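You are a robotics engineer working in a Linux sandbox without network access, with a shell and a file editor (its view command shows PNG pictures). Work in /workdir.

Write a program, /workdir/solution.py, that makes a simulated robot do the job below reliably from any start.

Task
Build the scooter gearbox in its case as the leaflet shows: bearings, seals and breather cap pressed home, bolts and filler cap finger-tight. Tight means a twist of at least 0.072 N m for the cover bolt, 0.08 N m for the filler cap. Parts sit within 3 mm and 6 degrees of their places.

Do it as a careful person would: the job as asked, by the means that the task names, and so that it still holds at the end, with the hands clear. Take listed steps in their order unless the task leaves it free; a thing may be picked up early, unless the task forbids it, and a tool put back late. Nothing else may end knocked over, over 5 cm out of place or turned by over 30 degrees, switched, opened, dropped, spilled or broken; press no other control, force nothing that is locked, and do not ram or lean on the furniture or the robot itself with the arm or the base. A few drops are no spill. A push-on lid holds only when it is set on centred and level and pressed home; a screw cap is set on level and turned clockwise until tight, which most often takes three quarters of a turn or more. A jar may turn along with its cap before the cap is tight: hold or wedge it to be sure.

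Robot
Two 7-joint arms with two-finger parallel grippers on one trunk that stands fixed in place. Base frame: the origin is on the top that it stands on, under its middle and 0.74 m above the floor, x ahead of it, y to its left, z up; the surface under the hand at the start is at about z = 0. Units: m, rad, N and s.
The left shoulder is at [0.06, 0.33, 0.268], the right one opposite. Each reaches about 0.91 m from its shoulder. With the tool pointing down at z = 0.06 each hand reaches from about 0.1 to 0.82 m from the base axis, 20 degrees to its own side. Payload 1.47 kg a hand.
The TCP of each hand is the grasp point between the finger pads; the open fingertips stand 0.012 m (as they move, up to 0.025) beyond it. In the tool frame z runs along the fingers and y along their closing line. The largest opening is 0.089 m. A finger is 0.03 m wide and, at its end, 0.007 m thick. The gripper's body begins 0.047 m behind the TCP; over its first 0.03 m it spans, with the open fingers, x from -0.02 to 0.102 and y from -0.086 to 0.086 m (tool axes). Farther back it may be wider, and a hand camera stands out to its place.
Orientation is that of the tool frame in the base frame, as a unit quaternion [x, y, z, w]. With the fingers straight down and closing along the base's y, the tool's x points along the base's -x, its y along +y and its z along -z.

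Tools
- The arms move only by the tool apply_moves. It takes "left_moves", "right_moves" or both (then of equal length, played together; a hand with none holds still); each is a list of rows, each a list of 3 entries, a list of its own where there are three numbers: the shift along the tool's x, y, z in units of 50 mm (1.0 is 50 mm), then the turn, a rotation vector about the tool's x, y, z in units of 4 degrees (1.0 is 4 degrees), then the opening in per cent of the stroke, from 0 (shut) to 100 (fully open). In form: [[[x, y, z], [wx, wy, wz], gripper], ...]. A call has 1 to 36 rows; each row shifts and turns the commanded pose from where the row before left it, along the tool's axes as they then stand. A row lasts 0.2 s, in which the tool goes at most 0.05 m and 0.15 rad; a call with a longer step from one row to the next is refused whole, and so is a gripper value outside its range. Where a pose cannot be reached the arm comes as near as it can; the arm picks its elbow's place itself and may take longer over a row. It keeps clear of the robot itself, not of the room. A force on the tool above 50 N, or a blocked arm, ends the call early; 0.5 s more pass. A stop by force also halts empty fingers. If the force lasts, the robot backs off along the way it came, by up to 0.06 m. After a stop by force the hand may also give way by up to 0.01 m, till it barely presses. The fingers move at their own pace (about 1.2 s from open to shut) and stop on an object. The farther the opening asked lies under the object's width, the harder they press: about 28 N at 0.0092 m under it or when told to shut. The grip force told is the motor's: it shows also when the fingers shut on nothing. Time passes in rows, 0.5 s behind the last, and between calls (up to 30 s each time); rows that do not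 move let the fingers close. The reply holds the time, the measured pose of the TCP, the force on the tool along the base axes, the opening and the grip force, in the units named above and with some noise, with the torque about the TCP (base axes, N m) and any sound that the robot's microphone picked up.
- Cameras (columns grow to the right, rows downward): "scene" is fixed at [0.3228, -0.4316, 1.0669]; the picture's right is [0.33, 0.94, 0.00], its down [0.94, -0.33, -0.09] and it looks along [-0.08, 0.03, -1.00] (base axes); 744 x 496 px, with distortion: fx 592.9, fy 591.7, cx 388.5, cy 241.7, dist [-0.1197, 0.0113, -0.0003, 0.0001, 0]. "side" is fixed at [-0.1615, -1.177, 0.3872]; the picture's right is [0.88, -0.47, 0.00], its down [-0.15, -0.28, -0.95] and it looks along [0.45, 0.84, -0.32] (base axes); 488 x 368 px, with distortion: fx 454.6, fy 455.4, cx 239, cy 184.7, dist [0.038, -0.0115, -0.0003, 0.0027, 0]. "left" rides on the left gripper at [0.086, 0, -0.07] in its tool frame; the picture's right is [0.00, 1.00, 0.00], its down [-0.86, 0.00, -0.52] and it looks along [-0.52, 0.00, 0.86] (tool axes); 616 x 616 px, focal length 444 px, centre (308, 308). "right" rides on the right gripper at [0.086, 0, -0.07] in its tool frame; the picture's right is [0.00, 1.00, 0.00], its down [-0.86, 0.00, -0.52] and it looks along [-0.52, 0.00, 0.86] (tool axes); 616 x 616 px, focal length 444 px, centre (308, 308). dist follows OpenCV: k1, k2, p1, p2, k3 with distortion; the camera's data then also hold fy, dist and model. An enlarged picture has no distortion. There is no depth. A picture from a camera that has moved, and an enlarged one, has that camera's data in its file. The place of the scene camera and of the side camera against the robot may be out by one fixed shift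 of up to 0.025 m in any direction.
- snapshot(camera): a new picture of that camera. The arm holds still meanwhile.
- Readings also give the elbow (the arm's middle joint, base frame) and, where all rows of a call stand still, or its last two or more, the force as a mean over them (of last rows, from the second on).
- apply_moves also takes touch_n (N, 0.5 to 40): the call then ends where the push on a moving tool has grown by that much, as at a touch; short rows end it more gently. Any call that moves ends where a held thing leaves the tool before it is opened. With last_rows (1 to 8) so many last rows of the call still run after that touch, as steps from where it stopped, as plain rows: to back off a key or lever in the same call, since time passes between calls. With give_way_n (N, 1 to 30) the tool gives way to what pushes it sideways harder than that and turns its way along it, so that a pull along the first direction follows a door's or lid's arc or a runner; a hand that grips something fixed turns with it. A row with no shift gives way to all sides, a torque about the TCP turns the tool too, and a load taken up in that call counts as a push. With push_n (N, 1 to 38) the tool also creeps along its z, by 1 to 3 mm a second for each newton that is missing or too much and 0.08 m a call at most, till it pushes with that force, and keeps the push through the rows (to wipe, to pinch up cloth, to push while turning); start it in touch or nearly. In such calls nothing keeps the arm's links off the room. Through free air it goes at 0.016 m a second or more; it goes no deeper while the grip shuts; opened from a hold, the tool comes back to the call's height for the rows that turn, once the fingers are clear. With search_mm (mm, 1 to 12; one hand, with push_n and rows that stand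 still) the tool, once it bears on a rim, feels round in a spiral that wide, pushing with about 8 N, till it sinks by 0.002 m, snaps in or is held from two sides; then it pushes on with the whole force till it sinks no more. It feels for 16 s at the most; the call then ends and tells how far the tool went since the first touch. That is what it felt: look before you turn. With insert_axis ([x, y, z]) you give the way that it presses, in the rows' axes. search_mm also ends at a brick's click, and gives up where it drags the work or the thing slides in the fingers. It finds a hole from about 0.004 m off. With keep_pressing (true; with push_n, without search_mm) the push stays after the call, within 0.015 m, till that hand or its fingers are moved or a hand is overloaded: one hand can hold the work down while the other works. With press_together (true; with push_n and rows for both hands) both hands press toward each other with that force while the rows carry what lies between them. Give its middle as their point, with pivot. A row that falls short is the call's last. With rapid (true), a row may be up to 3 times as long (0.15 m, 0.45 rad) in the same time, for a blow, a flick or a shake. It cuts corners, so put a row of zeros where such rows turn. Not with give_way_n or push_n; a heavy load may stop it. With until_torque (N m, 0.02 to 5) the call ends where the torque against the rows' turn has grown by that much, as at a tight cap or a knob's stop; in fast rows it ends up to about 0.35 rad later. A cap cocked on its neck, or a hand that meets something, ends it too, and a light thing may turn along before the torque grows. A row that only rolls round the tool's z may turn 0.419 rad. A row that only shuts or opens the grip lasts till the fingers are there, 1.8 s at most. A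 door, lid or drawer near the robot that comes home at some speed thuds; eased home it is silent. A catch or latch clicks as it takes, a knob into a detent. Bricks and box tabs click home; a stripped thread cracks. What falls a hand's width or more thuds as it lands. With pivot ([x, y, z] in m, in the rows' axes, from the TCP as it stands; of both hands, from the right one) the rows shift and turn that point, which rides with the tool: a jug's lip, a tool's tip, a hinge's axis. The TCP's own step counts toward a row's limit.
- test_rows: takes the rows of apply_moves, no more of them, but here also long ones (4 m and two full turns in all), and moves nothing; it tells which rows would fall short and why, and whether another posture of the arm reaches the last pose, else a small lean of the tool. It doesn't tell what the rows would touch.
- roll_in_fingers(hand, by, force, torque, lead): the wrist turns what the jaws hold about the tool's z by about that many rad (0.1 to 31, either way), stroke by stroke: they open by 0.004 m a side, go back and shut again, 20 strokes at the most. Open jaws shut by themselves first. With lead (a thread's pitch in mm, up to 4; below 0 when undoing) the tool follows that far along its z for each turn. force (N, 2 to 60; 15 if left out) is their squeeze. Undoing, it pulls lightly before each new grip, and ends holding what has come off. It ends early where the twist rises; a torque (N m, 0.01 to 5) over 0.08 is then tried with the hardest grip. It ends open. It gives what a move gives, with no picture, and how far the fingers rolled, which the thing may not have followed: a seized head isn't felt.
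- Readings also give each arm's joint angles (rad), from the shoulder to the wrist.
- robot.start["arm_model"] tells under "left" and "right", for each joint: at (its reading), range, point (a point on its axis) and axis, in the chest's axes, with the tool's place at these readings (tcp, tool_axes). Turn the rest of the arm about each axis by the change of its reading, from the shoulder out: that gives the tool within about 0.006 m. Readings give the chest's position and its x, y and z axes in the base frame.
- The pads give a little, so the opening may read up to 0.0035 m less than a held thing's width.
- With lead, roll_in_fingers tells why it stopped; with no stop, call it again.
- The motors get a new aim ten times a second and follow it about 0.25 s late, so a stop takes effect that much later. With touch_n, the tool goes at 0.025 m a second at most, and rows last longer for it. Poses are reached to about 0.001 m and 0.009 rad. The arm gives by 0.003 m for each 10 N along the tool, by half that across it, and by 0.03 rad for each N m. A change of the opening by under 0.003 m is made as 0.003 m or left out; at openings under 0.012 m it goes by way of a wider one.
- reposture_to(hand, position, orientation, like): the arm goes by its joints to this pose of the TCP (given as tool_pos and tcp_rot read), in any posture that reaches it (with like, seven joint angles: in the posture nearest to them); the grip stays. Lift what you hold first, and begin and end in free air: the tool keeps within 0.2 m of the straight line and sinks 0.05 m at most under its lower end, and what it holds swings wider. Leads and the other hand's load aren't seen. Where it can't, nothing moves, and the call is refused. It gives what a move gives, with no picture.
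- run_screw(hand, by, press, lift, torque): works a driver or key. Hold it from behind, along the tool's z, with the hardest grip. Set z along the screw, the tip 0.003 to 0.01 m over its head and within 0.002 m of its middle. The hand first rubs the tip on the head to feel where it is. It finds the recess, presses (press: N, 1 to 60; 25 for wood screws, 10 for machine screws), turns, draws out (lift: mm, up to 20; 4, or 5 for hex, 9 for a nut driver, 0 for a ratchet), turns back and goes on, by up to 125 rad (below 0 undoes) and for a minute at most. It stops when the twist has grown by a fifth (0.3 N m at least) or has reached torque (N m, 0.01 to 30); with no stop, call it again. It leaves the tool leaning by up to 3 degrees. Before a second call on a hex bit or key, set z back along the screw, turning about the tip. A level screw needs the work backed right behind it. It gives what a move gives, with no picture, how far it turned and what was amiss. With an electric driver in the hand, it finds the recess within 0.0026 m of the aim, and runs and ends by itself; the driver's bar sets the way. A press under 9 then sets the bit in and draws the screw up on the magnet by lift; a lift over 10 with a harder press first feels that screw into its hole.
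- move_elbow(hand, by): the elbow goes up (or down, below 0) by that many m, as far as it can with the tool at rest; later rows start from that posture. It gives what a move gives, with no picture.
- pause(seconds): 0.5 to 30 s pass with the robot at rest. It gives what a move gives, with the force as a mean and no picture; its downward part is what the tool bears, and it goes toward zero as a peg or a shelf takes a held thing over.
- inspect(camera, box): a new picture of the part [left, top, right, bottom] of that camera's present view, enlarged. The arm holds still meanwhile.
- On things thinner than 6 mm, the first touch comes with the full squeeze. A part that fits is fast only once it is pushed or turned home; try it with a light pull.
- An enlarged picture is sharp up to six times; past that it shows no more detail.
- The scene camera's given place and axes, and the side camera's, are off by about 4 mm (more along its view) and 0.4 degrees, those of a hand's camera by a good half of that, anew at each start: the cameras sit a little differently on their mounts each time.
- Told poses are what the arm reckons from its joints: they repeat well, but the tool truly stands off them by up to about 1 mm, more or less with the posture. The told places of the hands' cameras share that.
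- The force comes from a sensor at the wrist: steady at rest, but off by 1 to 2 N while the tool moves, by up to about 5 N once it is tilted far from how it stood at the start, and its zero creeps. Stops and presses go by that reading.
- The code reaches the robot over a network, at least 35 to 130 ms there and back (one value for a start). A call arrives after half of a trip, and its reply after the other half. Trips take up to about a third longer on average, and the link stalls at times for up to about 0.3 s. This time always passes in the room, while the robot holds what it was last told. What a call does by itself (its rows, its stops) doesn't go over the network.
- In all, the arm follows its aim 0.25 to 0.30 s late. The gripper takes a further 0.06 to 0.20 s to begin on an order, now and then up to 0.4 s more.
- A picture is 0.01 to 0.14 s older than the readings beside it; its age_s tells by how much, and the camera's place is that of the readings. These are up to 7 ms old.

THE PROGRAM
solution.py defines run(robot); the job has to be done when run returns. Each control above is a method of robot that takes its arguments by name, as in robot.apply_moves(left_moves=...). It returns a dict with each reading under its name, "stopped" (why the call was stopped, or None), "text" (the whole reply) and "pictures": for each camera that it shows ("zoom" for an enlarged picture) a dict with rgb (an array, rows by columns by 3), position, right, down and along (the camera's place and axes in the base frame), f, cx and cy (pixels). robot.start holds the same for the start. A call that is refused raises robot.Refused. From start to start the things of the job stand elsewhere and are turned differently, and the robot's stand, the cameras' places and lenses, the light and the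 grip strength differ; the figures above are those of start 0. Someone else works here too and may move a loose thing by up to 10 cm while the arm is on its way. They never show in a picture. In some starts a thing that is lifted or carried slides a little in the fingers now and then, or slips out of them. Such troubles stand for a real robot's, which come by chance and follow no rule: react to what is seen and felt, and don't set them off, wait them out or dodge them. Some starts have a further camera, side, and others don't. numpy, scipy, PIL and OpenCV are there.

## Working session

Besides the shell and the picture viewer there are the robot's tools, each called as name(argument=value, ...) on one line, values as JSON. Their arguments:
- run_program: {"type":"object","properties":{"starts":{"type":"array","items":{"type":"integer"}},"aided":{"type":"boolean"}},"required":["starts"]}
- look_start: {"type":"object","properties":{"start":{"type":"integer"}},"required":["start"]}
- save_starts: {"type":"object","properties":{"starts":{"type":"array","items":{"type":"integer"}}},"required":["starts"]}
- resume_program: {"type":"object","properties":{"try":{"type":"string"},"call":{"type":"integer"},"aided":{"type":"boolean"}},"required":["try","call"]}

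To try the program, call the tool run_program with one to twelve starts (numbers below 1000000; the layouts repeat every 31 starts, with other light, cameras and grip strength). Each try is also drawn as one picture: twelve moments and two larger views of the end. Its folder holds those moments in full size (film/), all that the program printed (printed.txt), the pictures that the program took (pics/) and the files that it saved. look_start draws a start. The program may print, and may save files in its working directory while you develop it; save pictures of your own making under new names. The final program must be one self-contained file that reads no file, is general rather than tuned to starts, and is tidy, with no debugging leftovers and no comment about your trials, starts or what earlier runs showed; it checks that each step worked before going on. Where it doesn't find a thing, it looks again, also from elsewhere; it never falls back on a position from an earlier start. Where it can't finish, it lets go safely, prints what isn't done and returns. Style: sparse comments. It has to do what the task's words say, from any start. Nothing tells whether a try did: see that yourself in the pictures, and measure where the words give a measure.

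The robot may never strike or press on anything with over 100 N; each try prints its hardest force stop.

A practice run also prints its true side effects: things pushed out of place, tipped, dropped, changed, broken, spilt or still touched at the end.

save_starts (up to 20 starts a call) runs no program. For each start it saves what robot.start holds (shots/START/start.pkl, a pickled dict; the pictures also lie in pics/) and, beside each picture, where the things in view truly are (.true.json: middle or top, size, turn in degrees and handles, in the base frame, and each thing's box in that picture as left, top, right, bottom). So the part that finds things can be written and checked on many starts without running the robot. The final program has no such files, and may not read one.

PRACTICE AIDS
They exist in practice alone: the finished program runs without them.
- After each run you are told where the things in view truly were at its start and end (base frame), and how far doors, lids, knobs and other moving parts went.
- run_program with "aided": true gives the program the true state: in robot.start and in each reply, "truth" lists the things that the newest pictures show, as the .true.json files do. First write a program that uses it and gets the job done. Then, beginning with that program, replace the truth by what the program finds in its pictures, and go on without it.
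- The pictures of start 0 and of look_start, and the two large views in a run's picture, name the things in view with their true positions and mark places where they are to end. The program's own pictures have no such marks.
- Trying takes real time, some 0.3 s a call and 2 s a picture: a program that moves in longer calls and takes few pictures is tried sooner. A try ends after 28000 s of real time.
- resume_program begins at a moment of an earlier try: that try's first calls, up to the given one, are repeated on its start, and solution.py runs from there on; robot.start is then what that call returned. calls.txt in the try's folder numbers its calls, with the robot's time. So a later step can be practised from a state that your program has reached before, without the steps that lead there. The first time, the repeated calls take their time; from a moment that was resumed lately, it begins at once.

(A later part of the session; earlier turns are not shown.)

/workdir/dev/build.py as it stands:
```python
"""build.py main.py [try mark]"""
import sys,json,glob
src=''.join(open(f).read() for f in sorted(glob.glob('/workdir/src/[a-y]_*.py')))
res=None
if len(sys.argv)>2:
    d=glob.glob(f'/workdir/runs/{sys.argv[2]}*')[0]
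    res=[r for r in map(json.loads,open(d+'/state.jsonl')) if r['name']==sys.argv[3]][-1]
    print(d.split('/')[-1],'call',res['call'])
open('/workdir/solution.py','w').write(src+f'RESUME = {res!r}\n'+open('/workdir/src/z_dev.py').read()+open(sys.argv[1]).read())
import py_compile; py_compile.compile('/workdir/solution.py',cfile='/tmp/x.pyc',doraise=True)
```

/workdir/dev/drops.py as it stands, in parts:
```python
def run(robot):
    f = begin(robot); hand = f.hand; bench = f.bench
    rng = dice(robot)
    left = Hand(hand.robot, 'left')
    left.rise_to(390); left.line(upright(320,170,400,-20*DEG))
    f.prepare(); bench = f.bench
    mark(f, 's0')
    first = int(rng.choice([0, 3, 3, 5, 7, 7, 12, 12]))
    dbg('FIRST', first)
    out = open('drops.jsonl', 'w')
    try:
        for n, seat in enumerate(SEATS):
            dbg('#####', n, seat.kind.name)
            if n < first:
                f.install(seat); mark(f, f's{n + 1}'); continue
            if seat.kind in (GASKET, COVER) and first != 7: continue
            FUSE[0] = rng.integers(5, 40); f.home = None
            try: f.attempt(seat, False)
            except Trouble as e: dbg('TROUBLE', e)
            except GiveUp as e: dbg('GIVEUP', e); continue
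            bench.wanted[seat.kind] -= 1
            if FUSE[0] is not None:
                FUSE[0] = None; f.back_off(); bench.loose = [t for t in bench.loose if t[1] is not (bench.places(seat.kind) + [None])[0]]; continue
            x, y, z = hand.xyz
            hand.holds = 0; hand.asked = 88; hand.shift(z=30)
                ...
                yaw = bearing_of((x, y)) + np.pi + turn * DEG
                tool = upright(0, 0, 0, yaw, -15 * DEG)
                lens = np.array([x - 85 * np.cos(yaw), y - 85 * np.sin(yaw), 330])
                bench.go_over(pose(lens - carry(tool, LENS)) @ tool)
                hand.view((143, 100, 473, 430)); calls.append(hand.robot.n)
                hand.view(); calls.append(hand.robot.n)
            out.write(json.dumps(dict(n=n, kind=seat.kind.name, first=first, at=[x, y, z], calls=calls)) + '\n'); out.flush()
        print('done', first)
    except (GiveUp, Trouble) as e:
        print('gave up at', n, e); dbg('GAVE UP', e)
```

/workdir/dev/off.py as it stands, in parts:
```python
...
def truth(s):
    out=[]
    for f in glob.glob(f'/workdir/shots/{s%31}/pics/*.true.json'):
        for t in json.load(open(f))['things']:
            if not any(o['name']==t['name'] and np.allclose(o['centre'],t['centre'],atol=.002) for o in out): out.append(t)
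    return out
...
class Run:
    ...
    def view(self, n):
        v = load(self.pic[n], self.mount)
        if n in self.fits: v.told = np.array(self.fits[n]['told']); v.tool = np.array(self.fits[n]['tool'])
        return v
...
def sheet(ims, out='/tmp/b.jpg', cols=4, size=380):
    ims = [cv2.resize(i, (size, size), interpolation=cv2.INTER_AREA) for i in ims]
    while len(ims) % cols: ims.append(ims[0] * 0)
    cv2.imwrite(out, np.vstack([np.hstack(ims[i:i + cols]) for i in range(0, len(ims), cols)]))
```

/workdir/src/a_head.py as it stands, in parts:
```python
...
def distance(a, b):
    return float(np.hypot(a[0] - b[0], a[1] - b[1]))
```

```bash
cd /workdir && cat > dev/dropdata.py <<'EOF'
NAMES={'bolt':'cover bolt','dowel':'hollow dowel','thrust washer':'thrust washer','gasket':'case gasket','cover':'gearbox cover','final gear':'final gear','countershaft':'countershaft','input shaft':'input shaft','output shaft':'output shaft','small bearing':'small ball bearing','medium bearing':'medium ball bearing','large bearing':'large ball bearing'}
def drops(prefix):
    out=[]
    for d in sorted(glob.glob(f'/workdir/runs/{prefix}*')):
        if not os.path.exists(d+'/drops.jsonl'): continue
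        T=[json.loads(l) for l in open(d+'/truth.jsonl')]
        for r in map(json.loads,open(d+'/drops.jsonl')):
            r['run']=os.path.basename(d); name=NAMES.get(r['kind']); r['true']=None
            before=[t for x in T if x['n']<r['calls'][0] for t in x['t'] if t[0]==name]
            now=[t for x in T if x['n'] in r['calls'] for t in x['t'] if t[0]==name]
            new=[t for t in now if not any(np.allclose(t[1],b[1],atol=.0015) and abs(t[3]-b[3])<3 for b in before)]
            if new: r['true']=min(new,key=lambda t:distance(1000*np.array(t[1]),r['at']))
            out.append(r)
    return out
EOF
python - <<'EOF'
exec(open('/workdir/dev/off.py').read()); exec(open('/workdir/dev/dropdata.py').read())
D=drops('034')
for r in sorted(D,key=lambda r:r['n']):
    t=r['true']
    if r['kind'] in NAMES: print(r['run'][-3:],r['n'],r['kind'],np.round(r['at']).astype(int), (np.round(1000*np.array(t[1])).astype(int).tolist(),'tilt',t[3],'d',round(distance(1000*np.array(t[1]),r['at']))) if t else None)
print(len(D))
EOF
```

```text
507 5 countershaft [ 440 -421   98] None
503 7 thrust washer [ 240 -422   94] ([240, -423, 67], 'tilt', 25, 'd', 1)
504 7 thrust washer [ 240 -423   95] ([240, -423, 67], 'tilt', 23, 'd', 0)
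506 7 thrust washer [ 301 -487  149] ([335, -540, 1], 'tilt', 0, 'd', 63)
507 7 thrust washer [ 290 -424  150] ([309, -412, 27], 'tilt', 9, 'd', 22)
508 7 thrust washer [ 290 -423   95] ([290, -423, 59], 'tilt', 0, 'd', 1)
509 7 thrust washer [ 290 -422   95] ([290, -423, 59], 'tilt', 0, 'd', 1)
503 8 dowel [ 300 -413  100] ([299, -414, 71], 'tilt', 15, 'd', 1)
504 8 dowel [ 260 -597  159] ([252, -563, 6], 'tilt', 90, 'd', 35)
506 8 dowel [ 298 -412   97] ([298, -413, 71], 'tilt', 1, 'd', 1)
507 8 dowel [ 349 -412   97] ([348, -412, 71], 'tilt', 9, 'd', 1)
508 8 dowel [ 231 -741   56] None
509 8 dowel [ 349 -412   96] ([348, -412, 71], 'tilt', 2, 'd', 1)
503 9 dowel [ 180 -474  100] ([182, -476, 70], 'tilt', 31, 'd', 2)
504 9 dowel [ 180 -475   97] ([178, -477, 70], 'tilt', 26, 'd', 2)
506 9 dowel [ 180 -475   96] ([179, -475, 72], 'tilt', 1, 'd', 1)
507 9 dowel [ 229 -474   96] ([229, -474, 71], 'tilt', 9, 'd', 0)
508 9 dowel [ 294 -702  158] ([242, -756, 6], 'tilt', 90, 'd', 75)
509 9 dowel [ 229 -474   98] ([227, -476, 70], 'tilt', 20, 'd', 3)
503 10 gasket [ 190 -426  149] ([209, -444, 64], 'tilt', 24, 'd', 26)
504 10 gasket [ 190 -427  100] ([236, -436, 71], 'tilt', 5, 'd', 47)
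506 10 gasket [ 365 -302  237] ([329, -238, 12], 'tilt', 0, 'd', 74)
508 10 gasket [ 240 -425  101] ([287, -430, 65], 'tilt', 0, 'd', 47)
509 10 gasket [ 368 -169   58] ([413, -179, 13], 'tilt', 0, 'd', 46)
503 11 cover [ 239 -478  155] ([239, -432, 85], 'tilt', 5, 'd', 46)
504 11 cover [ 193 -106  158] ([160, -125, 9], 'tilt', 0, 'd', 38)
506 11 cover [ 221 -239   57] None
508 11 cover [ 323 -282  159] ([275, -148, 9], 'tilt', 0, 'd', 142)
509 11 cover [ 322 -291  159] ([303, -176, 16], 'tilt', 6, 'd', 116)
500 12 bolt [ 411 -612   80] None
502 12 bolt [ 255 -344  128] ([255, -343, 72], 'tilt', 0, 'd', 1)
503 12 bolt [ 298 -364  184] ([356, -405, 7], 'tilt', 79, 'd', 71)
504 12 bolt [ 204 -343  128] ([209, -318, 17], 'tilt', 132, 'd', 25)
505 12 bolt [ 254 -342  126] ([166, -400, 7], 'tilt', 79, 'd', 105)
506 12 bolt [ 383 -474  183] ([348, -385, 7], 'tilt', 79, 'd', 96)
507 12 bolt [ 254 -343  131] ([268, -340, 70], 'tilt', 75, 'd', 14)
508 12 bolt [ 254 -342  130] ([188, -312, 7], 'tilt', 79, 'd', 73)
509 12 bolt [ 255 -343  128] ([265, -381, 42], 'tilt', 180, 'd', 40)
500 13 bolt [ 285 -518  128] ([328, -568, 9], 'tilt', 91, 'd', 66)
502 13 bolt [ 336 -518  129] ([335, -518, 72], 'tilt', 0, 'd', 1)
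503 13 bolt [ 285 -517  183] ([417, -465, 21], 'tilt', 79, 'd', 142)
504 13 bolt [ 414 -598   80] None
505 13 bolt [ 488 -666   80] None
506 13 bolt [ 286 -518  128] ([289, -522, 78], 'tilt', 21, 'd', 6)
507 13 bolt [ 336 -518  183] ([277, -421, 39], 'tilt', 121, 'd', 114)
508 13 bolt [ 336 -518  129] ([312, -505, 66], 'tilt', 103, 'd', 27)
509 13 bolt [ 459 -705   80] None
500 14 bolt [ 194 -518  129] ([195, -518, 72], 'tilt', 0, 'd', 2)
502 14 bolt [ 245 -518  132] ([245, -518, 72], 'tilt', 0, 'd', 1)
503 14 bolt [ 195 -518  133] ([194, -518, 77], 'tilt', 3, 'd', 1)
504 14 bolt [ 195 -517  128] ([235, -588, 7], 'tilt', 79, 'd', 82)
505 14 bolt [ 324 -584  183] ([267, -554, 10], 'tilt', 102, 'd', 64)
506 14 bolt [ 196 -517  128] ([220, -507, 65], 'tilt', 103, 'd', 27)
507 14 bolt [ 245 -518  129] ([245, -518, 72], 'tilt', 0, 'd', 1)
508 14 bolt [ 246 -518  129] ([115, -519, 7], 'tilt', 79, 'd', 131)
509 14 bolt [ 244 -518  144] ([245, -518, 72], 'tilt', 0, 'd', 1)
500 15 bolt [ 429 -590  183] ([473, -599, 7], 'tilt', 79, 'd', 45)
502 15 bolt [ 325 -344  129] ([387, -346, 15], 'tilt', 44, 'd', 62)
503 15 bolt [ 423 -676  183] None
504 15 bolt [ 395 -501  182] ([472, -529, 7], 'tilt', 79, 'd', 81)
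505 15 bolt [ 473 -532  184] ([500, -479, 7], 'tilt', 79, 'd', 59)
506 15 bolt [ 276 -344  184] ([272, -393, 32], 'tilt', 83, 'd', 49)
507 15 bolt [ 460 -696   80] None
508 15 bolt [ 390 -406  183] ([395, -460, 7], 'tilt', 79, 'd', 54)
509 15 bolt [ 326 -342  183] ([316, -350, 69], 'tilt', 71, 'd', 12)
101
```

```bash
cd /workdir && python - <<'EOF'
exec(open('/workdir/dev/off.py').read()); exec(open('/workdir/dev/dropdata.py').read())
D=drops('034'); R={}
ims=[]
for r in D:
    if r['n']==19 and r['first']==12 or r['n']==19 and r['run'][-3:] in('503',):
        R=Run(r['run'])
        for c in (r['calls'][0],r['calls'][3]):
            v=R.view(c); ims.append(np.ascontiguousarray(v.rgb[...,::-1])); print(v.rgb.shape,v.f)
sheet(ims,cols=4,size=480)
EOF
```

```text
(616, 616, 3) 828.1
(616, 616, 3) 443.6
(616, 616, 3) 828.1
(616, 616, 3) 443.6
(616, 616, 3) 828.1
(616, 616, 3) 443.6
(616, 616, 3) 828.1
(616, 616, 3) 443.6
```

View /tmp/b.jpg

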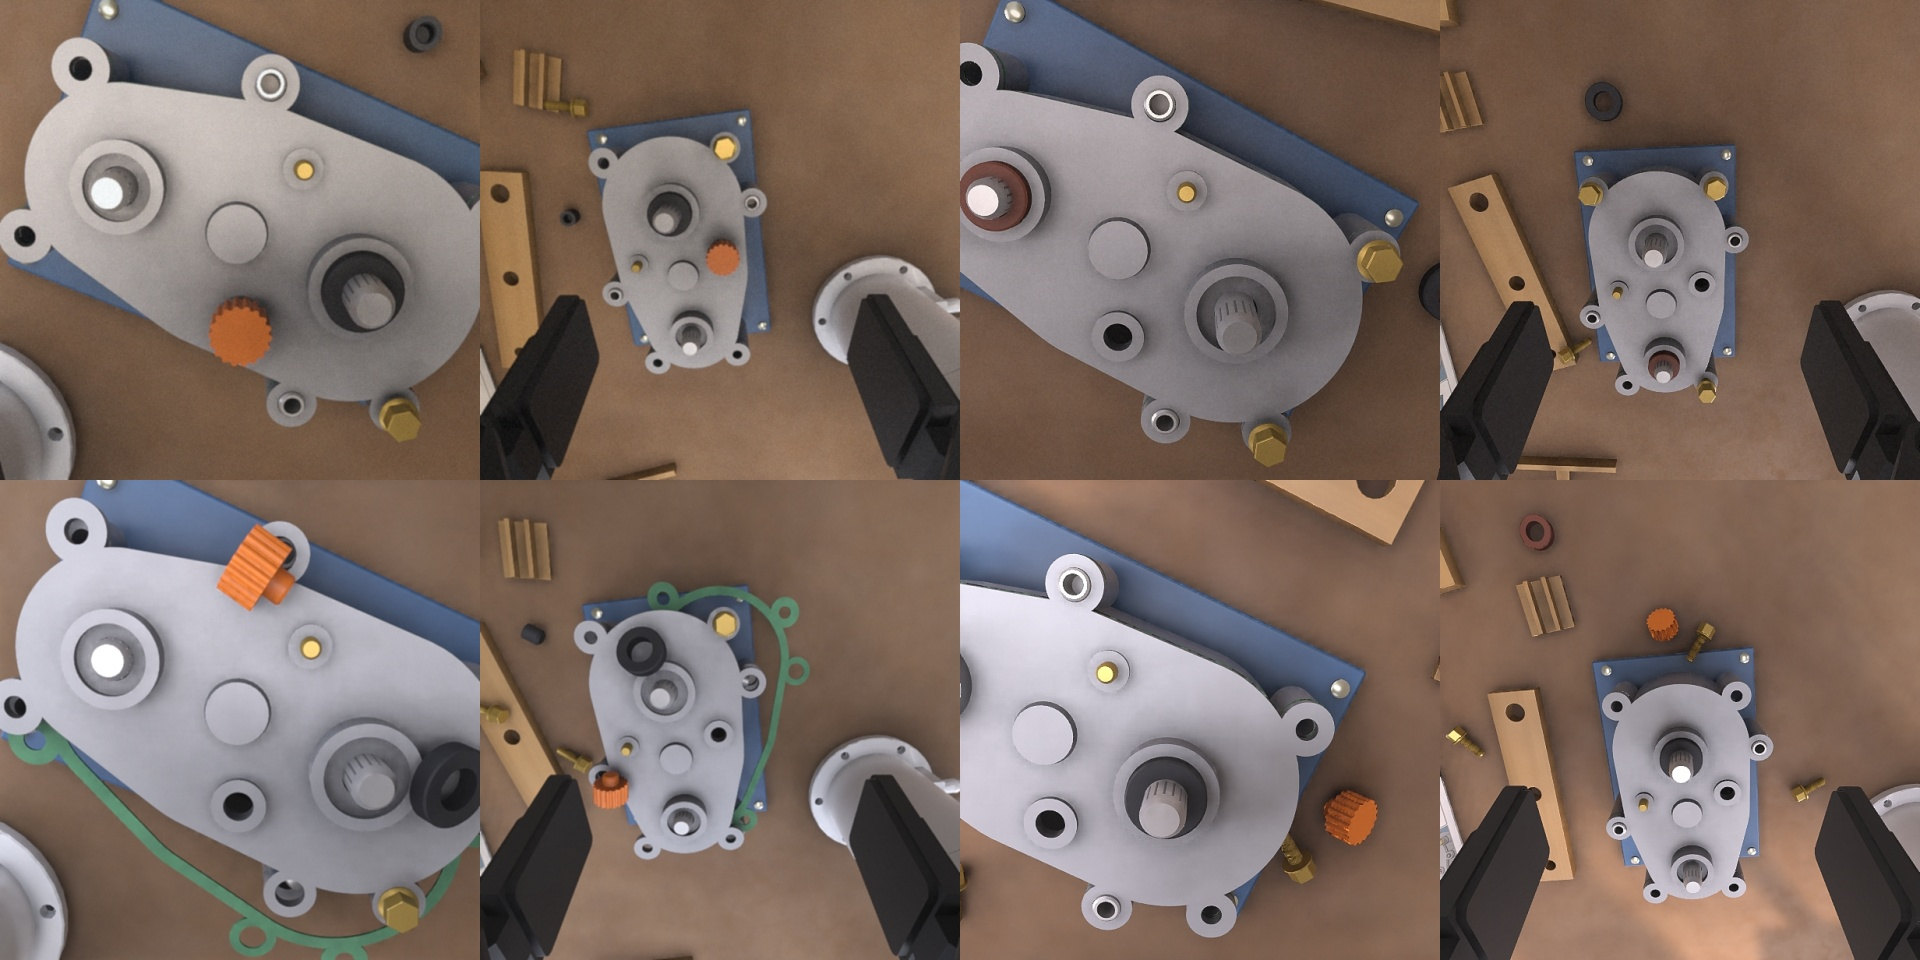

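```bash
cd /workdir && sed -e 's/rng.choice(\[0, 3, 3, 5, 7, 7, 12, 12\])/rng.choice([0, 0, 3, 3, 4, 5])/' -e 's/for n, seat in enumerate(SEATS):/for n, seat in enumerate(SEATS[:7]):/' -e 's/rng.integers(5, 40)/rng.integers(9, 30)/' dev/drops.py > dev/drops2.py && sed -i 's/except (GiveUp, Trouble) as e:/except (GiveUp, Trouble, robot.Refused) as e:/' dev/drops2.py && python dev/build.py dev/drops2.py
```

```text
(no output)
```

run_program(starts=[510,511,512,513,514,515,516,517], aided=true)

```text
start 510: the program ran to its end; ended at 316 s after 219 calls; force stops 0; side effects: none; picture: runs/035_start510/film.png
truly, at the start (base frame, m): input shaft middle [0.448, -0.309, 0.047], turned -97.0 degrees; countershaft middle [0.438, -0.393, 0.032], turned -97.0 degrees; output shaft middle [0.428, -0.478, 0.052], turned -97.0 degrees; final gear middle [0.287, -0.634, 0.011], turned -93.0 degrees; thrust washer middle [0.424, -0.584, 0.015], turned -54.0 degrees; hollow dowel middle [0.233, -0.734, 0.009], turned -83.0 degrees; hollow dowel middle [0.191, -0.753, 0.009], turned -86.0 degrees; case gasket middle [0.385, -0.129, 0.013], turned -94.0 degrees; gearbox cover middle [0.184, -0.14, 0.009], turned -65.0 degrees; small ball bearing middle [0.163, -0.487, 0.005], turned -95.0 degrees; medium ball bearing middle [0.09, -0.628, 0.006], turned -69.0 degrees; large ball bearing middle [0.092, -0.715, 0.006], turned -59.0 degrees; cover bolt middle [0.447, -0.65, 0.018], turned -84.0 degrees; cover bolt middle [0.451, -0.686, 0.018], turned -84.0 degrees; cover bolt middle [0.454, -0.722, 0.018], turned -84.0 degrees; cover bolt middle [0.458, -0.758, 0.018], turned -84.0 degrees
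truly, at the end (base frame, m): input shaft middle [0.409, -0.329, 0.018], turned 116.0 degrees; countershaft middle [0.288, -0.416, 0.042], turned -110.0 degrees; output shaft middle [0.255, -0.441, 0.043], turned 176.0 degrees; final gear middle [0.295, -0.481, 0.05], turned -67.0 degrees; thrust washer middle [0.424, -0.584, 0.015], turned -54.0 degrees; hollow dowel middle [0.233, -0.734, 0.009], turned -83.0 degrees; hollow dowel middle [0.191, -0.753, 0.009], turned -86.0 degrees; case gasket middle [0.385, -0.129, 0.013], turned -94.0 degrees; gearbox cover middle [0.184, -0.14, 0.009], turned -65.0 degrees; small ball bearing middle [0.189, -0.577, 0.005], turned -108.0 degrees; medium ball bearing middle [0.205, -0.566, 0.013], turned -52.0 degrees; large ball bearing middle [0.29, -0.477, 0.027], turned -13.0 degrees; cover bolt middle [0.447, -0.65, 0.018], turned -84.0 degrees; cover bolt middle [0.451, -0.686, 0.018], turned -84.0 degrees; cover bolt middle [0.454, -0.722, 0.018], turned -84.0 degrees; cover bolt middle [0.458, -0.758, 0.018], turned -84.0 degrees
done 0

start 511: the program ran to its end; ended at 403 s after 284 calls; force stops 0; side effects: none; picture: runs/035_start511/film.png
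truly, at the start (base frame, m): input shaft middle [0.368, -0.35, 0.047], turned -74.0 degrees; countershaft middle [0.391, -0.432, 0.032], turned -74.0 degrees; output shaft middle [0.414, -0.514, 0.052], turned -74.0 degrees; final gear middle [0.263, -0.64, 0.011], turned -99.0 degrees; thrust washer middle [0.413, -0.604, 0.015], turned -98.0 degrees; hollow dowel middle [0.204, -0.751, 0.009], turned -95.0 degrees; hollow dowel middle [0.194, -0.685, 0.009], turned -97.0 degrees; case gasket middle [0.428, -0.157, 0.013], turned -89.0 degrees; gearbox cover middle [0.189, -0.152, 0.009], turned -89.0 degrees; small ball bearing middle [0.123, -0.571, 0.005], turned -79.0 degrees; medium ball bearing middle [0.149, -0.686, 0.006], turned -111.0 degrees; large ball bearing middle [0.125, -0.755, 0.006], turned -89.0 degrees; cover bolt middle [0.401, -0.666, 0.018], turned -87.0 degrees; cover bolt middle [0.403, -0.702, 0.018], turned -87.0 degrees; cover bolt middle [0.405, -0.738, 0.018], turned -87.0 degrees; cover bolt middle [0.407, -0.774, 0.018], turned -87.0 degrees
truly, at the end (base frame, m): input shaft middle [0.24, -0.373, 0.059], turned -84.0 degrees; countershaft middle [0.24, -0.423, 0.045], turned -85.0 degrees; output shaft middle [0.24, -0.477, 0.066], turned -84.0 degrees; final gear middle [0.256, -0.623, 0.011], turned -93.0 degrees; thrust washer middle [0.413, -0.604, 0.015], turned -98.0 degrees; hollow dowel middle [0.204, -0.751, 0.009], turned -95.0 degrees; hollow dowel middle [0.194, -0.685, 0.009], turned -97.0 degrees; case gasket middle [0.428, -0.157, 0.013], turned -89.0 degrees; gearbox cover middle [0.189, -0.152, 0.009], turned -89.0 degrees; small ball bearing middle [0.24, -0.373, 0.021], turned -80.0 degrees; medium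 ball bearing middle [0.24, -0.423, 0.022], turned -62.0 degrees; large ball bearing middle [0.24, -0.477, 0.022], turned -51.0 degrees; cover bolt middle [0.401, -0.666, 0.018], turned -87.0 degrees; cover bolt middle [0.403, -0.702, 0.018], turned -87.0 degrees; cover bolt middle [0.405, -0.738, 0.018], turned -87.0 degrees; cover bolt middle [0.407, -0.774, 0.018], turned -87.0 degrees
done 5

start 512: the program ran to its end; ended at 286 s after 208 calls; force stops 0; side effects: none; picture: runs/035_start512/film.png
truly, at the start (base frame, m): input shaft middle [0.47, -0.324, 0.047], turned -94.0 degrees; countershaft middle [0.464, -0.408, 0.032], turned -94.0 degrees; output shaft middle [0.457, -0.493, 0.052], turned -94.0 degrees; final gear middle [0.308, -0.624, 0.011], turned -102.0 degrees; thrust washer middle [0.422, -0.556, 0.015], turned -79.0 degrees; hollow dowel middle [0.262, -0.735, 0.009], turned -86.0 degrees; hollow dowel middle [0.203, -0.659, 0.009], turned -125.0 degrees; case gasket middle [0.427, -0.124, 0.013], turned -97.0 degrees; gearbox cover middle [0.19, -0.146, 0.009], turned -70.0 degrees; small ball bearing middle [0.179, -0.533, 0.005], turned -69.0 degrees; medium ball bearing middle [0.216, -0.715, 0.006], turned -66.0 degrees; large ball bearing middle [0.099, -0.617, 0.006], turned -120.0 degrees; cover bolt middle [0.492, -0.591, 0.018], turned -88.0 degrees; cover bolt middle [0.493, -0.627, 0.018], turned -88.0 degrees; cover bolt middle [0.495, -0.663, 0.018], turned -88.0 degrees; cover bolt middle [0.496, -0.699, 0.018], turned -88.0 degrees
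truly, at the end (base frame, m): input shaft middle [0.411, -0.318, 0.014], turned -97.0 degrees; countershaft middle [0.288, -0.422, 0.042], turned -108.0 degrees; output shaft middle [0.273, -0.45, 0.048], turned -124.0 degrees; final gear middle [0.297, -0.473, 0.067], turned -83.0 degrees; thrust washer middle [0.422, -0.556, 0.015], turned -79.0 degrees; hollow dowel middle [0.262, -0.735, 0.009], turned -86.0 degrees; hollow dowel middle [0.203, -0.659, 0.009], turned -125.0 degrees; case gasket middle [0.427, -0.124, 0.013], turned -97.0 degrees; gearbox cover middle [0.19, -0.146, 0.009], turned -70.0 degrees; small ball bearing middle [0.143, -0.512, 0.005], turned -30.0 degrees; medium ball bearing middle [0.214, -0.718, 0.006], turned -70.0 degrees; large ball bearing middle [0.296, -0.486, 0.037], turned -41.0 degrees; cover bolt middle [0.492, -0.591, 0.018], turned -88.0 degrees; cover bolt middle [0.493, -0.627, 0.018], turned -88.0 degrees; cover bolt middle [0.495, -0.663, 0.018], turned -88.0 degrees; cover bolt middle [0.496, -0.699, 0.018], turned -88.0 degrees
done 0

start 513: the program ran to its end; ended at 358 s after 232 calls; force stops 0; side effects: none; picture: runs/035_start513/film.png
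truly, at the start (base frame, m): input shaft middle [0.404, -0.34, 0.047], turned -90.0 degrees; countershaft middle [0.405, -0.425, 0.032], turned -90.0 degrees; output shaft middle [0.405, -0.51, 0.052], turned -90.0 degrees; final gear middle [0.249, -0.626, 0.011], turned -78.0 degrees; thrust washer middle [0.343, -0.593, 0.015], turned -87.0 degrees; hollow dowel middle [0.155, -0.759, 0.009], turned -118.0 degrees; hollow dowel middle [0.131, -0.669, 0.009], turned -129.0 degrees; case gasket middle [0.346, -0.143, 0.013], turned -82.0 degrees; gearbox cover middle [0.136, -0.153, 0.009], turned -101.0 degrees; small ball bearing middle [0.149, -0.584, 0.005], turned -121.0 degrees; medium ball bearing middle [0.026, -0.617, 0.006], turned -117.0 degrees; large ball bearing middle [0.034, -0.727, 0.006], turned -73.0 degrees; cover bolt middle [0.412, -0.616, 0.018], turned -77.0 degrees; cover bolt middle [0.42, -0.651, 0.018], turned -77.0 degrees; cover bolt middle [0.428, -0.686, 0.018], turned -77.0 degrees; cover bolt middle [0.436, -0.722, 0.018], turned -77.0 degrees
truly, at the end (base frame, m): input shaft middle [0.599, -0.312, 0.01], turned -76.0 degrees; countershaft middle [0.241, -0.418, 0.042], turned -102.0 degrees; output shaft middle [0.208, -0.465, 0.041], turned -178.0 degrees; final gear middle [0.247, -0.481, 0.05], turned -69.0 degrees; thrust washer middle [0.343, -0.593, 0.015], turned -87.0 degrees; hollow dowel middle [0.155, -0.759, 0.009], turned -118.0 degrees; hollow dowel middle [0.131, -0.669, 0.009], turned -129.0 degrees; case gasket middle [0.346, -0.143, 0.013], turned -82.0 degrees; gearbox cover middle [0.136, -0.153, 0.009], turned -101.0 degrees; small ball bearing middle [0.151, -0.58, 0.005], turned -122.0 degrees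; medium ball bearing middle [0.025, -0.62, 0.006], turned -114.0 degrees; large ball bearing middle [0.102, -0.695, 0.006], turned -64.0 degrees; cover bolt middle [0.412, -0.616, 0.018], turned -77.0 degrees; cover bolt middle [0.42, -0.651, 0.018], turned -77.0 degrees; cover bolt middle [0.428, -0.686, 0.018], turned -77.0 degrees; cover bolt middle [0.436, -0.722, 0.018], turned -77.0 degrees
done 0

start 514: the program ran to its end; ended at 419 s after 287 calls; force stops 0; side effects: none; picture: runs/035_start514/film.png
truly, at the start (base frame, m): input shaft middle [0.414, -0.335, 0.047], turned -84.0 degrees; countershaft middle [0.423, -0.42, 0.032], turned -84.0 degrees; output shaft middle [0.432, -0.504, 0.052], turned -84.0 degrees; final gear middle [0.261, -0.612, 0.011], turned -82.0 degrees; thrust washer middle [0.385, -0.567, 0.015], turned -101.0 degrees; hollow dowel middle [0.181, -0.723, 0.009], turned -65.0 degrees; hollow dowel middle [0.289, -0.737, 0.009], turned -115.0 degrees; case gasket middle [0.377, -0.153, 0.013], turned -93.0 degrees; gearbox cover middle [0.138, -0.153, 0.009], turned -86.0 degrees; small ball bearing middle [0.092, -0.564, 0.005], turned -121.0 degrees; medium ball bearing middle [0.068, -0.662, 0.006], turned -88.0 degrees; large ball bearing middle [0.129, -0.768, 0.006], turned -87.0 degrees; cover bolt middle [0.435, -0.631, 0.018], turned -103.0 degrees; cover bolt middle [0.427, -0.666, 0.018], turned -103.0 degrees; cover bolt middle [0.419, -0.701, 0.018], turned -103.0 degrees; cover bolt middle [0.41, -0.736, 0.018], turned -103.0 degrees
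truly, at the end (base frame, m): input shaft middle [0.24, -0.373, 0.059], turned -101.0 degrees; countershaft middle [0.363, -0.441, 0.026], turned -97.0 degrees; output shaft middle [0.24, -0.477, 0.066], turned -36.0 degrees; final gear middle [0.26, -0.594, 0.011], turned -78.0 degrees; thrust washer middle [0.385, -0.567, 0.015], turned -101.0 degrees; hollow dowel middle [0.181, -0.723, 0.009], turned -65.0 degrees; hollow dowel middle [0.289, -0.737, 0.009], turned -115.0 degrees; case gasket middle [0.377, -0.153, 0.013], turned -93.0 degrees; gearbox cover middle [0.138, -0.153, 0.009], turned -86.0 degrees; small ball bearing middle [0.24, -0.373, 0.021], turned -52.0 degrees; medium ball bearing middle [0.24, -0.423, 0.022], turned -29.0 degrees; large ball bearing middle [0.24, -0.477, 0.022], turned -46.0 degrees; cover bolt middle [0.435, -0.631, 0.018], turned -103.0 degrees; cover bolt middle [0.427, -0.666, 0.018], turned -103.0 degrees; cover bolt middle [0.419, -0.701, 0.018], turned -103.0 degrees; cover bolt middle [0.41, -0.736, 0.018], turned -103.0 degrees
done 3

start 515: the program crashed; ended at 268 s after 151 calls; force stops 0; side effects: none; picture: runs/035_start515/film.png
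truly, at the start (base frame, m): input shaft middle [0.408, -0.332, 0.047], turned -97.0 degrees; countershaft middle [0.399, -0.417, 0.032], turned -97.0 degrees; output shaft middle [0.389, -0.501, 0.052], turned -97.0 degrees; final gear middle [0.266, -0.623, 0.011], turned -101.0 degrees; thrust washer middle [0.416, -0.575, 0.015], turned -83.0 degrees; hollow dowel middle [0.187, -0.668, 0.009], turned -60.0 degrees; hollow dowel middle [0.179, -0.703, 0.009], turned -89.0 degrees; case gasket middle [0.394, -0.15, 0.013], turned -89.0 degrees; gearbox cover middle [0.199, -0.141, 0.009], turned -104.0 degrees; small ball bearing middle [0.053, -0.539, 0.005], turned -52.0 degrees; medium ball bearing middle [0.068, -0.601, 0.006], turned -112.0 degrees; large ball bearing middle [0.112, -0.747, 0.006], turned -101.0 degrees; cover bolt middle [0.446, -0.638, 0.018], turned -96.0 degrees; cover bolt middle [0.442, -0.673, 0.018], turned -96.0 degrees; cover bolt middle [0.438, -0.709, 0.018], turned -96.0 degrees; cover bolt middle [0.435, -0.745, 0.018], turned -96.0 degrees
truly, at the end (base frame, m): input shaft middle [0.408, -0.332, 0.047], turned -97.0 degrees; countershaft middle [0.399, -0.417, 0.032], turned -97.0 degrees; output shaft middle [0.389, -0.501, 0.052], turned -97.0 degrees; final gear middle [0.266, -0.623, 0.011], turned -101.0 degrees; thrust washer middle [0.416, -0.575, 0.015], turned -83.0 degrees; hollow dowel middle [0.187, -0.668, 0.009], turned -60.0 degrees; hollow dowel middle [0.179, -0.703, 0.009], turned -89.0 degrees; case gasket middle [0.394, -0.15, 0.013], turned -89.0 degrees; gearbox cover middle [0.199, -0.141, 0.009], turned -104.0 degrees; small ball bearing middle [0.053, -0.539, 0.005], turned -52.0 degrees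; medium ball bearing middle [0.068, -0.601, 0.006], turned -112.0 degrees; large ball bearing middle [0.112, -0.747, 0.006], turned -101.0 degrees; cover bolt middle [0.446, -0.638, 0.018], turned -96.0 degrees; cover bolt middle [0.442, -0.673, 0.018], turned -96.0 degrees; cover bolt middle [0.438, -0.709, 0.018], turned -96.0 degrees; cover bolt middle [0.435, -0.745, 0.018], turned -96.0 degrees
Traceback (most recent call last):
  File "solution.py", line 1486, in run
    f.prepare(); bench = f.bench
    ~~~~~~~~~^^
  File "solution.py", line 1368, in prepare
    raise GiveUp("the case could not be measured")
<run_path>.GiveUp: the case could not be measured

start 516: the program ran to its end; ended at 206 s after 108 calls; force stops 0; side effects: none; picture: runs/035_start516/film.png
truly, at the start (base frame, m): input shaft middle [0.439, -0.358, 0.047], turned -116.0 degrees; countershaft middle [0.402, -0.435, 0.032], turned -116.0 degrees; output shaft middle [0.365, -0.511, 0.052], turned -116.0 degrees; final gear middle [0.265, -0.65, 0.011], turned -89.0 degrees; thrust washer middle [0.359, -0.601, 0.015], turned -82.0 degrees; hollow dowel middle [0.178, -0.614, 0.009], turned -112.0 degrees; hollow dowel middle [0.181, -0.736, 0.009], turned -91.0 degrees; case gasket middle [0.395, -0.177, 0.013], turned -89.0 degrees; gearbox cover middle [0.213, -0.134, 0.009], turned -99.0 degrees; small ball bearing middle [0.102, -0.501, 0.005], turned -117.0 degrees; medium ball bearing middle [0.032, -0.605, 0.006], turned -70.0 degrees; large ball bearing middle [0.056, -0.745, 0.006], turned -114.0 degrees; cover bolt middle [0.426, -0.635, 0.018], turned -78.0 degrees; cover bolt middle [0.433, -0.67, 0.018], turned -78.0 degrees; cover bolt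 middle [0.441, -0.706, 0.018], turned -78.0 degrees; cover bolt middle [0.448, -0.741, 0.018], turned -78.0 degrees
truly, at the end (base frame, m): input shaft middle [0.439, -0.358, 0.047], turned -116.0 degrees; countershaft middle [0.402, -0.435, 0.032], turned -116.0 degrees; output shaft middle [0.365, -0.511, 0.052], turned -116.0 degrees; final gear middle [0.265, -0.65, 0.011], turned -89.0 degrees; thrust washer middle [0.359, -0.601, 0.015], turned -82.0 degrees; hollow dowel middle [0.178, -0.614, 0.009], turned -112.0 degrees; hollow dowel middle [0.181, -0.736, 0.009], turned -91.0 degrees; case gasket middle [0.395, -0.177, 0.013], turned -89.0 degrees; gearbox cover middle [0.213, -0.134, 0.009], turned -99.0 degrees; small ball bearing middle [0.116, -0.412, 0.005], turned -126.0 degrees; medium ball bearing middle [0.032, -0.605, 0.006], turned -70.0 degrees; large ball bearing middle [0.056, -0.745, 0.006], turned -114.0 degrees; cover bolt middle [0.426, -0.635, 0.018], turned -78.0 degrees; cover bolt middle [0.433, -0.67, 0.018], turned -78.0 degrees; cover bolt middle [0.441, -0.706, 0.018], turned -78.0 degrees; cover bolt middle [0.448, -0.741, 0.018], turned -78.0 degrees
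the fingers missed the small bearing; starting over
gave up at 0 row 1 steps farther than a row can; nothing moved

start 517: the program ran to its end; ended at 382 s after 282 calls; force stops 0; side effects: none; picture: runs/035_start517/film.png
truly, at the start (base frame, m): input shaft middle [0.465, -0.359, 0.047], turned -97.0 degrees; countershaft middle [0.455, -0.444, 0.032], turned -97.0 degrees; output shaft middle [0.446, -0.528, 0.052], turned -97.0 degrees; final gear middle [0.315, -0.63, 0.011], turned -100.0 degrees; thrust washer middle [0.403, -0.601, 0.015], turned -93.0 degrees; hollow dowel middle [0.207, -0.625, 0.009], turned -102.0 degrees; hollow dowel middle [0.243, -0.638, 0.009], turned -82.0 degrees; case gasket middle [0.47, -0.136, 0.013], turned -96.0 degrees; gearbox cover middle [0.22, -0.135, 0.009], turned -125.0 degrees; small ball bearing middle [0.142, -0.499, 0.005], turned -98.0 degrees; medium ball bearing middle [0.098, -0.58, 0.006], turned -99.0 degrees; large ball bearing middle [0.222, -0.757, 0.006], turned -115.0 degrees; cover bolt middle [0.463, -0.615, 0.018], turned -76.0 degrees; cover bolt middle [0.472, -0.65, 0.018], turned -76.0 degrees; cover bolt middle [0.481, -0.685, 0.018], turned -76.0 degrees; cover bolt middle [0.489, -0.72, 0.018], turned -76.0 degrees
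truly, at the end (base frame, m): input shaft middle [0.273, -0.386, 0.034], turned 144.0 degrees; countershaft middle [0.296, -0.424, 0.051], turned -106.0 degrees; output shaft middle [0.265, -0.459, 0.058], turned -113.0 degrees; final gear middle [0.295, -0.483, 0.067], turned -78.0 degrees; thrust washer middle [0.403, -0.601, 0.015], turned -93.0 degrees; hollow dowel middle [0.207, -0.625, 0.009], turned -102.0 degrees; hollow dowel middle [0.243, -0.638, 0.009], turned -82.0 degrees; case gasket middle [0.47, -0.136, 0.013], turned -96.0 degrees; gearbox cover middle [0.22, -0.135, 0.009], turned -125.0 degrees; small ball bearing middle [0.29, -0.373, 0.021], turned -66.0 degrees; medium ball bearing middle [0.29, -0.423, 0.022], turned -40.0 degrees; large ball bearing middle [0.297, -0.483, 0.035], turned -87.0 degrees; cover bolt middle [0.463, -0.615, 0.018], turned -76.0 degrees; cover bolt middle [0.472, -0.65, 0.018], turned -76.0 degrees; cover bolt middle [0.481, -0.685, 0.018], turned -76.0 degrees; cover bolt middle [0.489, -0.72, 0.018], turned -76.0 degrees
done 3
```

```bash
cd /workdir && grep -E "^ " runs/035_start515/log.txt | head; sed -n 38,62p runs/035_start515/log.txt | sed -E 's/ +/ /g' | cut -c1-200; ls runs/035_start515/pics | head -30 | tr '\n' ' '; python - <<'EOF'
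exec(open('/workdir/dev/off.py').read())
P=[p for p in sorted(glob.glob('/workdir/runs/035_start515/pics/*_right.png'))][1:9]
Q=[p for p in sorted(glob.glob('/workdir/runs/035_start516/pics/*.png'))][-3:]+sorted(glob.glob('/workdir/runs/035_start516/film/*'))[-1:]
sheet([cv2.imread(p) for p in P+Q],cols=4,size=420)
EOF
```

```text
   missing []
   calibrated 0.57 [ 1.04 -1.44 -0.63] [-0.16 -0.27 -0.16]
   missing []
   calibrated 0.54 [ 0.72 -0.87 -1.22] [-0.04 -0.19 -0.11]
   missing []
   calibrated 0.55 [ 0.95 -0.74 -1.17] [ 0.04 -0.23 -0.14]
37 snapsh
38 apply_ r13 d=[0. 0. 0.] w=[ 0. 0. -90.] g=88.8 -> t=70 p=[ 241.4 -430. 234.6] yaw=106.0 tilt=[ 0. -0.] F=[ 0.1 -0.4 -0.1] T=[ 0.06 0.01 -0.01] o=89.0/0
39 snapsh
40 apply_ r13 d=[0. 0. 0.] w=[ 0. 0. -90.] g=88.8 -> t=74 p=[ 241.1 -430.1 234.6] yaw=-163.9 tilt=[0.1 0. ] F=[ 0.1 -0.3 -0.3] T=[ 0.03 0.02 -0.01] o=89.0/0
41 snapsh
42 apply_ r13 d=[0. 0. 0.] w=[ 0. 0. -90.] g=88.8 -> t=77 p=[ 240.9 -430.2 234.7] yaw=-73.9 tilt=[0.1 0.1] F=[-0.1 -0.2 -0.2] T=[ 0.03 -0.02 0. ] o=89.0/0
43 snapsh
44 apply_ r4 d=[ 0. 0. 105.] w=[0. 0. 0.] g=88.8 -> t=78 p=[ 241. -430.2 130. ] yaw=-73.9 tilt=[0.1 0.2] F=[-0.2 -0.3 0. ] T=[ 0.04 -0.02 0. ] o=89.0/0
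45 snapsh
46 apply_ r13 d=[0. 0. 0.] w=[ 0. 0. 90.] g=88.8 -> t=81 p=[ 241.1 -429.9 129.9] yaw=-163.9 tilt=[-0.1 0.1] F=[-0.1 -0.5 -0.3] T=[ 0.07 -0.01 0.01] o=89.0/0
47 snapsh
48 apply_ r13 d=[0. 0. 0.] w=[ 0. 0. 90.] g=88.8 -> t=85 p=[ 241. -430.4 129.8] yaw=106.0 tilt=[-0.1 -0.1] F=[ 0. -0.4 -0.2] T=[0.06 0.01 0. ] o=89.0/0
49 snapsh
50 apply_ r13 d=[0. 0. 0.] w=[ 0. 0. 90.] g=88.8 -> t=88 p=[ 241.1 -430.5 130.1] yaw=15.9 tilt=[-0.1 0.2] F=[-0.1 -0.1 0. ] T=[ 0.01 -0.01 -0.01] o=89.0/0
51 snapsh
 calibrated 0.57 [ 1.04 -1.44 -0.63] [-0.16 -0.27 -0.16]
52 apply_ r3 d=[ 0. 0. -80.] w=[0. 0. 0.] g=88.8 -> t=90 p=[ 241. -430.3 210.5] yaw=16.0 tilt=[0. 0.] F=[-0.1 -0.4 -0.1] T=[ 0.07 -0.01 0. ] o=89.0/0
53 apply_ r1 d=[-5.6 -5.6 0. ] w=[0. 0. 0.] g=88.8 -> t=91 p=[ 248.3 -434.6 210. ] yaw=15.9 tilt=[-0.1 0.2] F=[-0.3 -0.3 0. ] T=[ 0.05 -0.03 0. ] o=89.0/0
54 repost -> t=93 p=[ 159.5 -650.6 260.5] yaw=0.1 tilt=[-14.9 0.1] F=[-0.4 -0.1 -0.2] T=[ 0. -0.01 -0.02] o=89.0/0
55 apply_ r2 d=[0. 0. 0.] w=[0. 0. 0.] g=88.8 -> t=94 p=[ 159.7 -650.2 260.6] yaw=0.1 tilt=[-14.9 -0. ] F=[ 0. -0.2 -0.4] T=[ 0.02 0.03 -0.02] o=89.0/0
56 inspec box=[0, 0, 390, 390]
57 inspec box=[226, 0, 616, 390]
58 repost -> t=101 p=[ 314.4 -660.1 260.6] yaw=-0.1 tilt=[-14.8 0. ] F=[ 0. 0. -0.3] T=[ 0. 0.06 -0.01] o=89.0/0
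59 apply_ r2 d=[0. 0. 0.] w=[0. 0. 0.] g=88.8 -> t=103 p=[ 314.8 -659.9 260.7] yaw=-0.1 tilt=[-14.8 0. ] F=[ 0.1 -0.3 -0.4] T=[ 0.02 0.05 -0.02] o=89.0/0
60 inspec box=[0, 0, 390, 390]
000_left.json 000_left.png 000_right.json 000_right.png 000_scene.json 000_scene.png 000_side.json 000_side.png 006_zoom.json 006_zoom.png 007_zoom.json 007_zoom.png 011_zoom.json 011_zoom.png 012_zoom.json 012_zoom.png 016_zoom.json 016_zoom.png 017_zoom.json 017_zoom.png 021_zoom.json 021_zoom.png 022_zoom.json 022_zoom.png 026_zoom.json 026_zoom.png 027_zoom.json 027_zoom.png 031_zoom.json 031_zoom.png 
```

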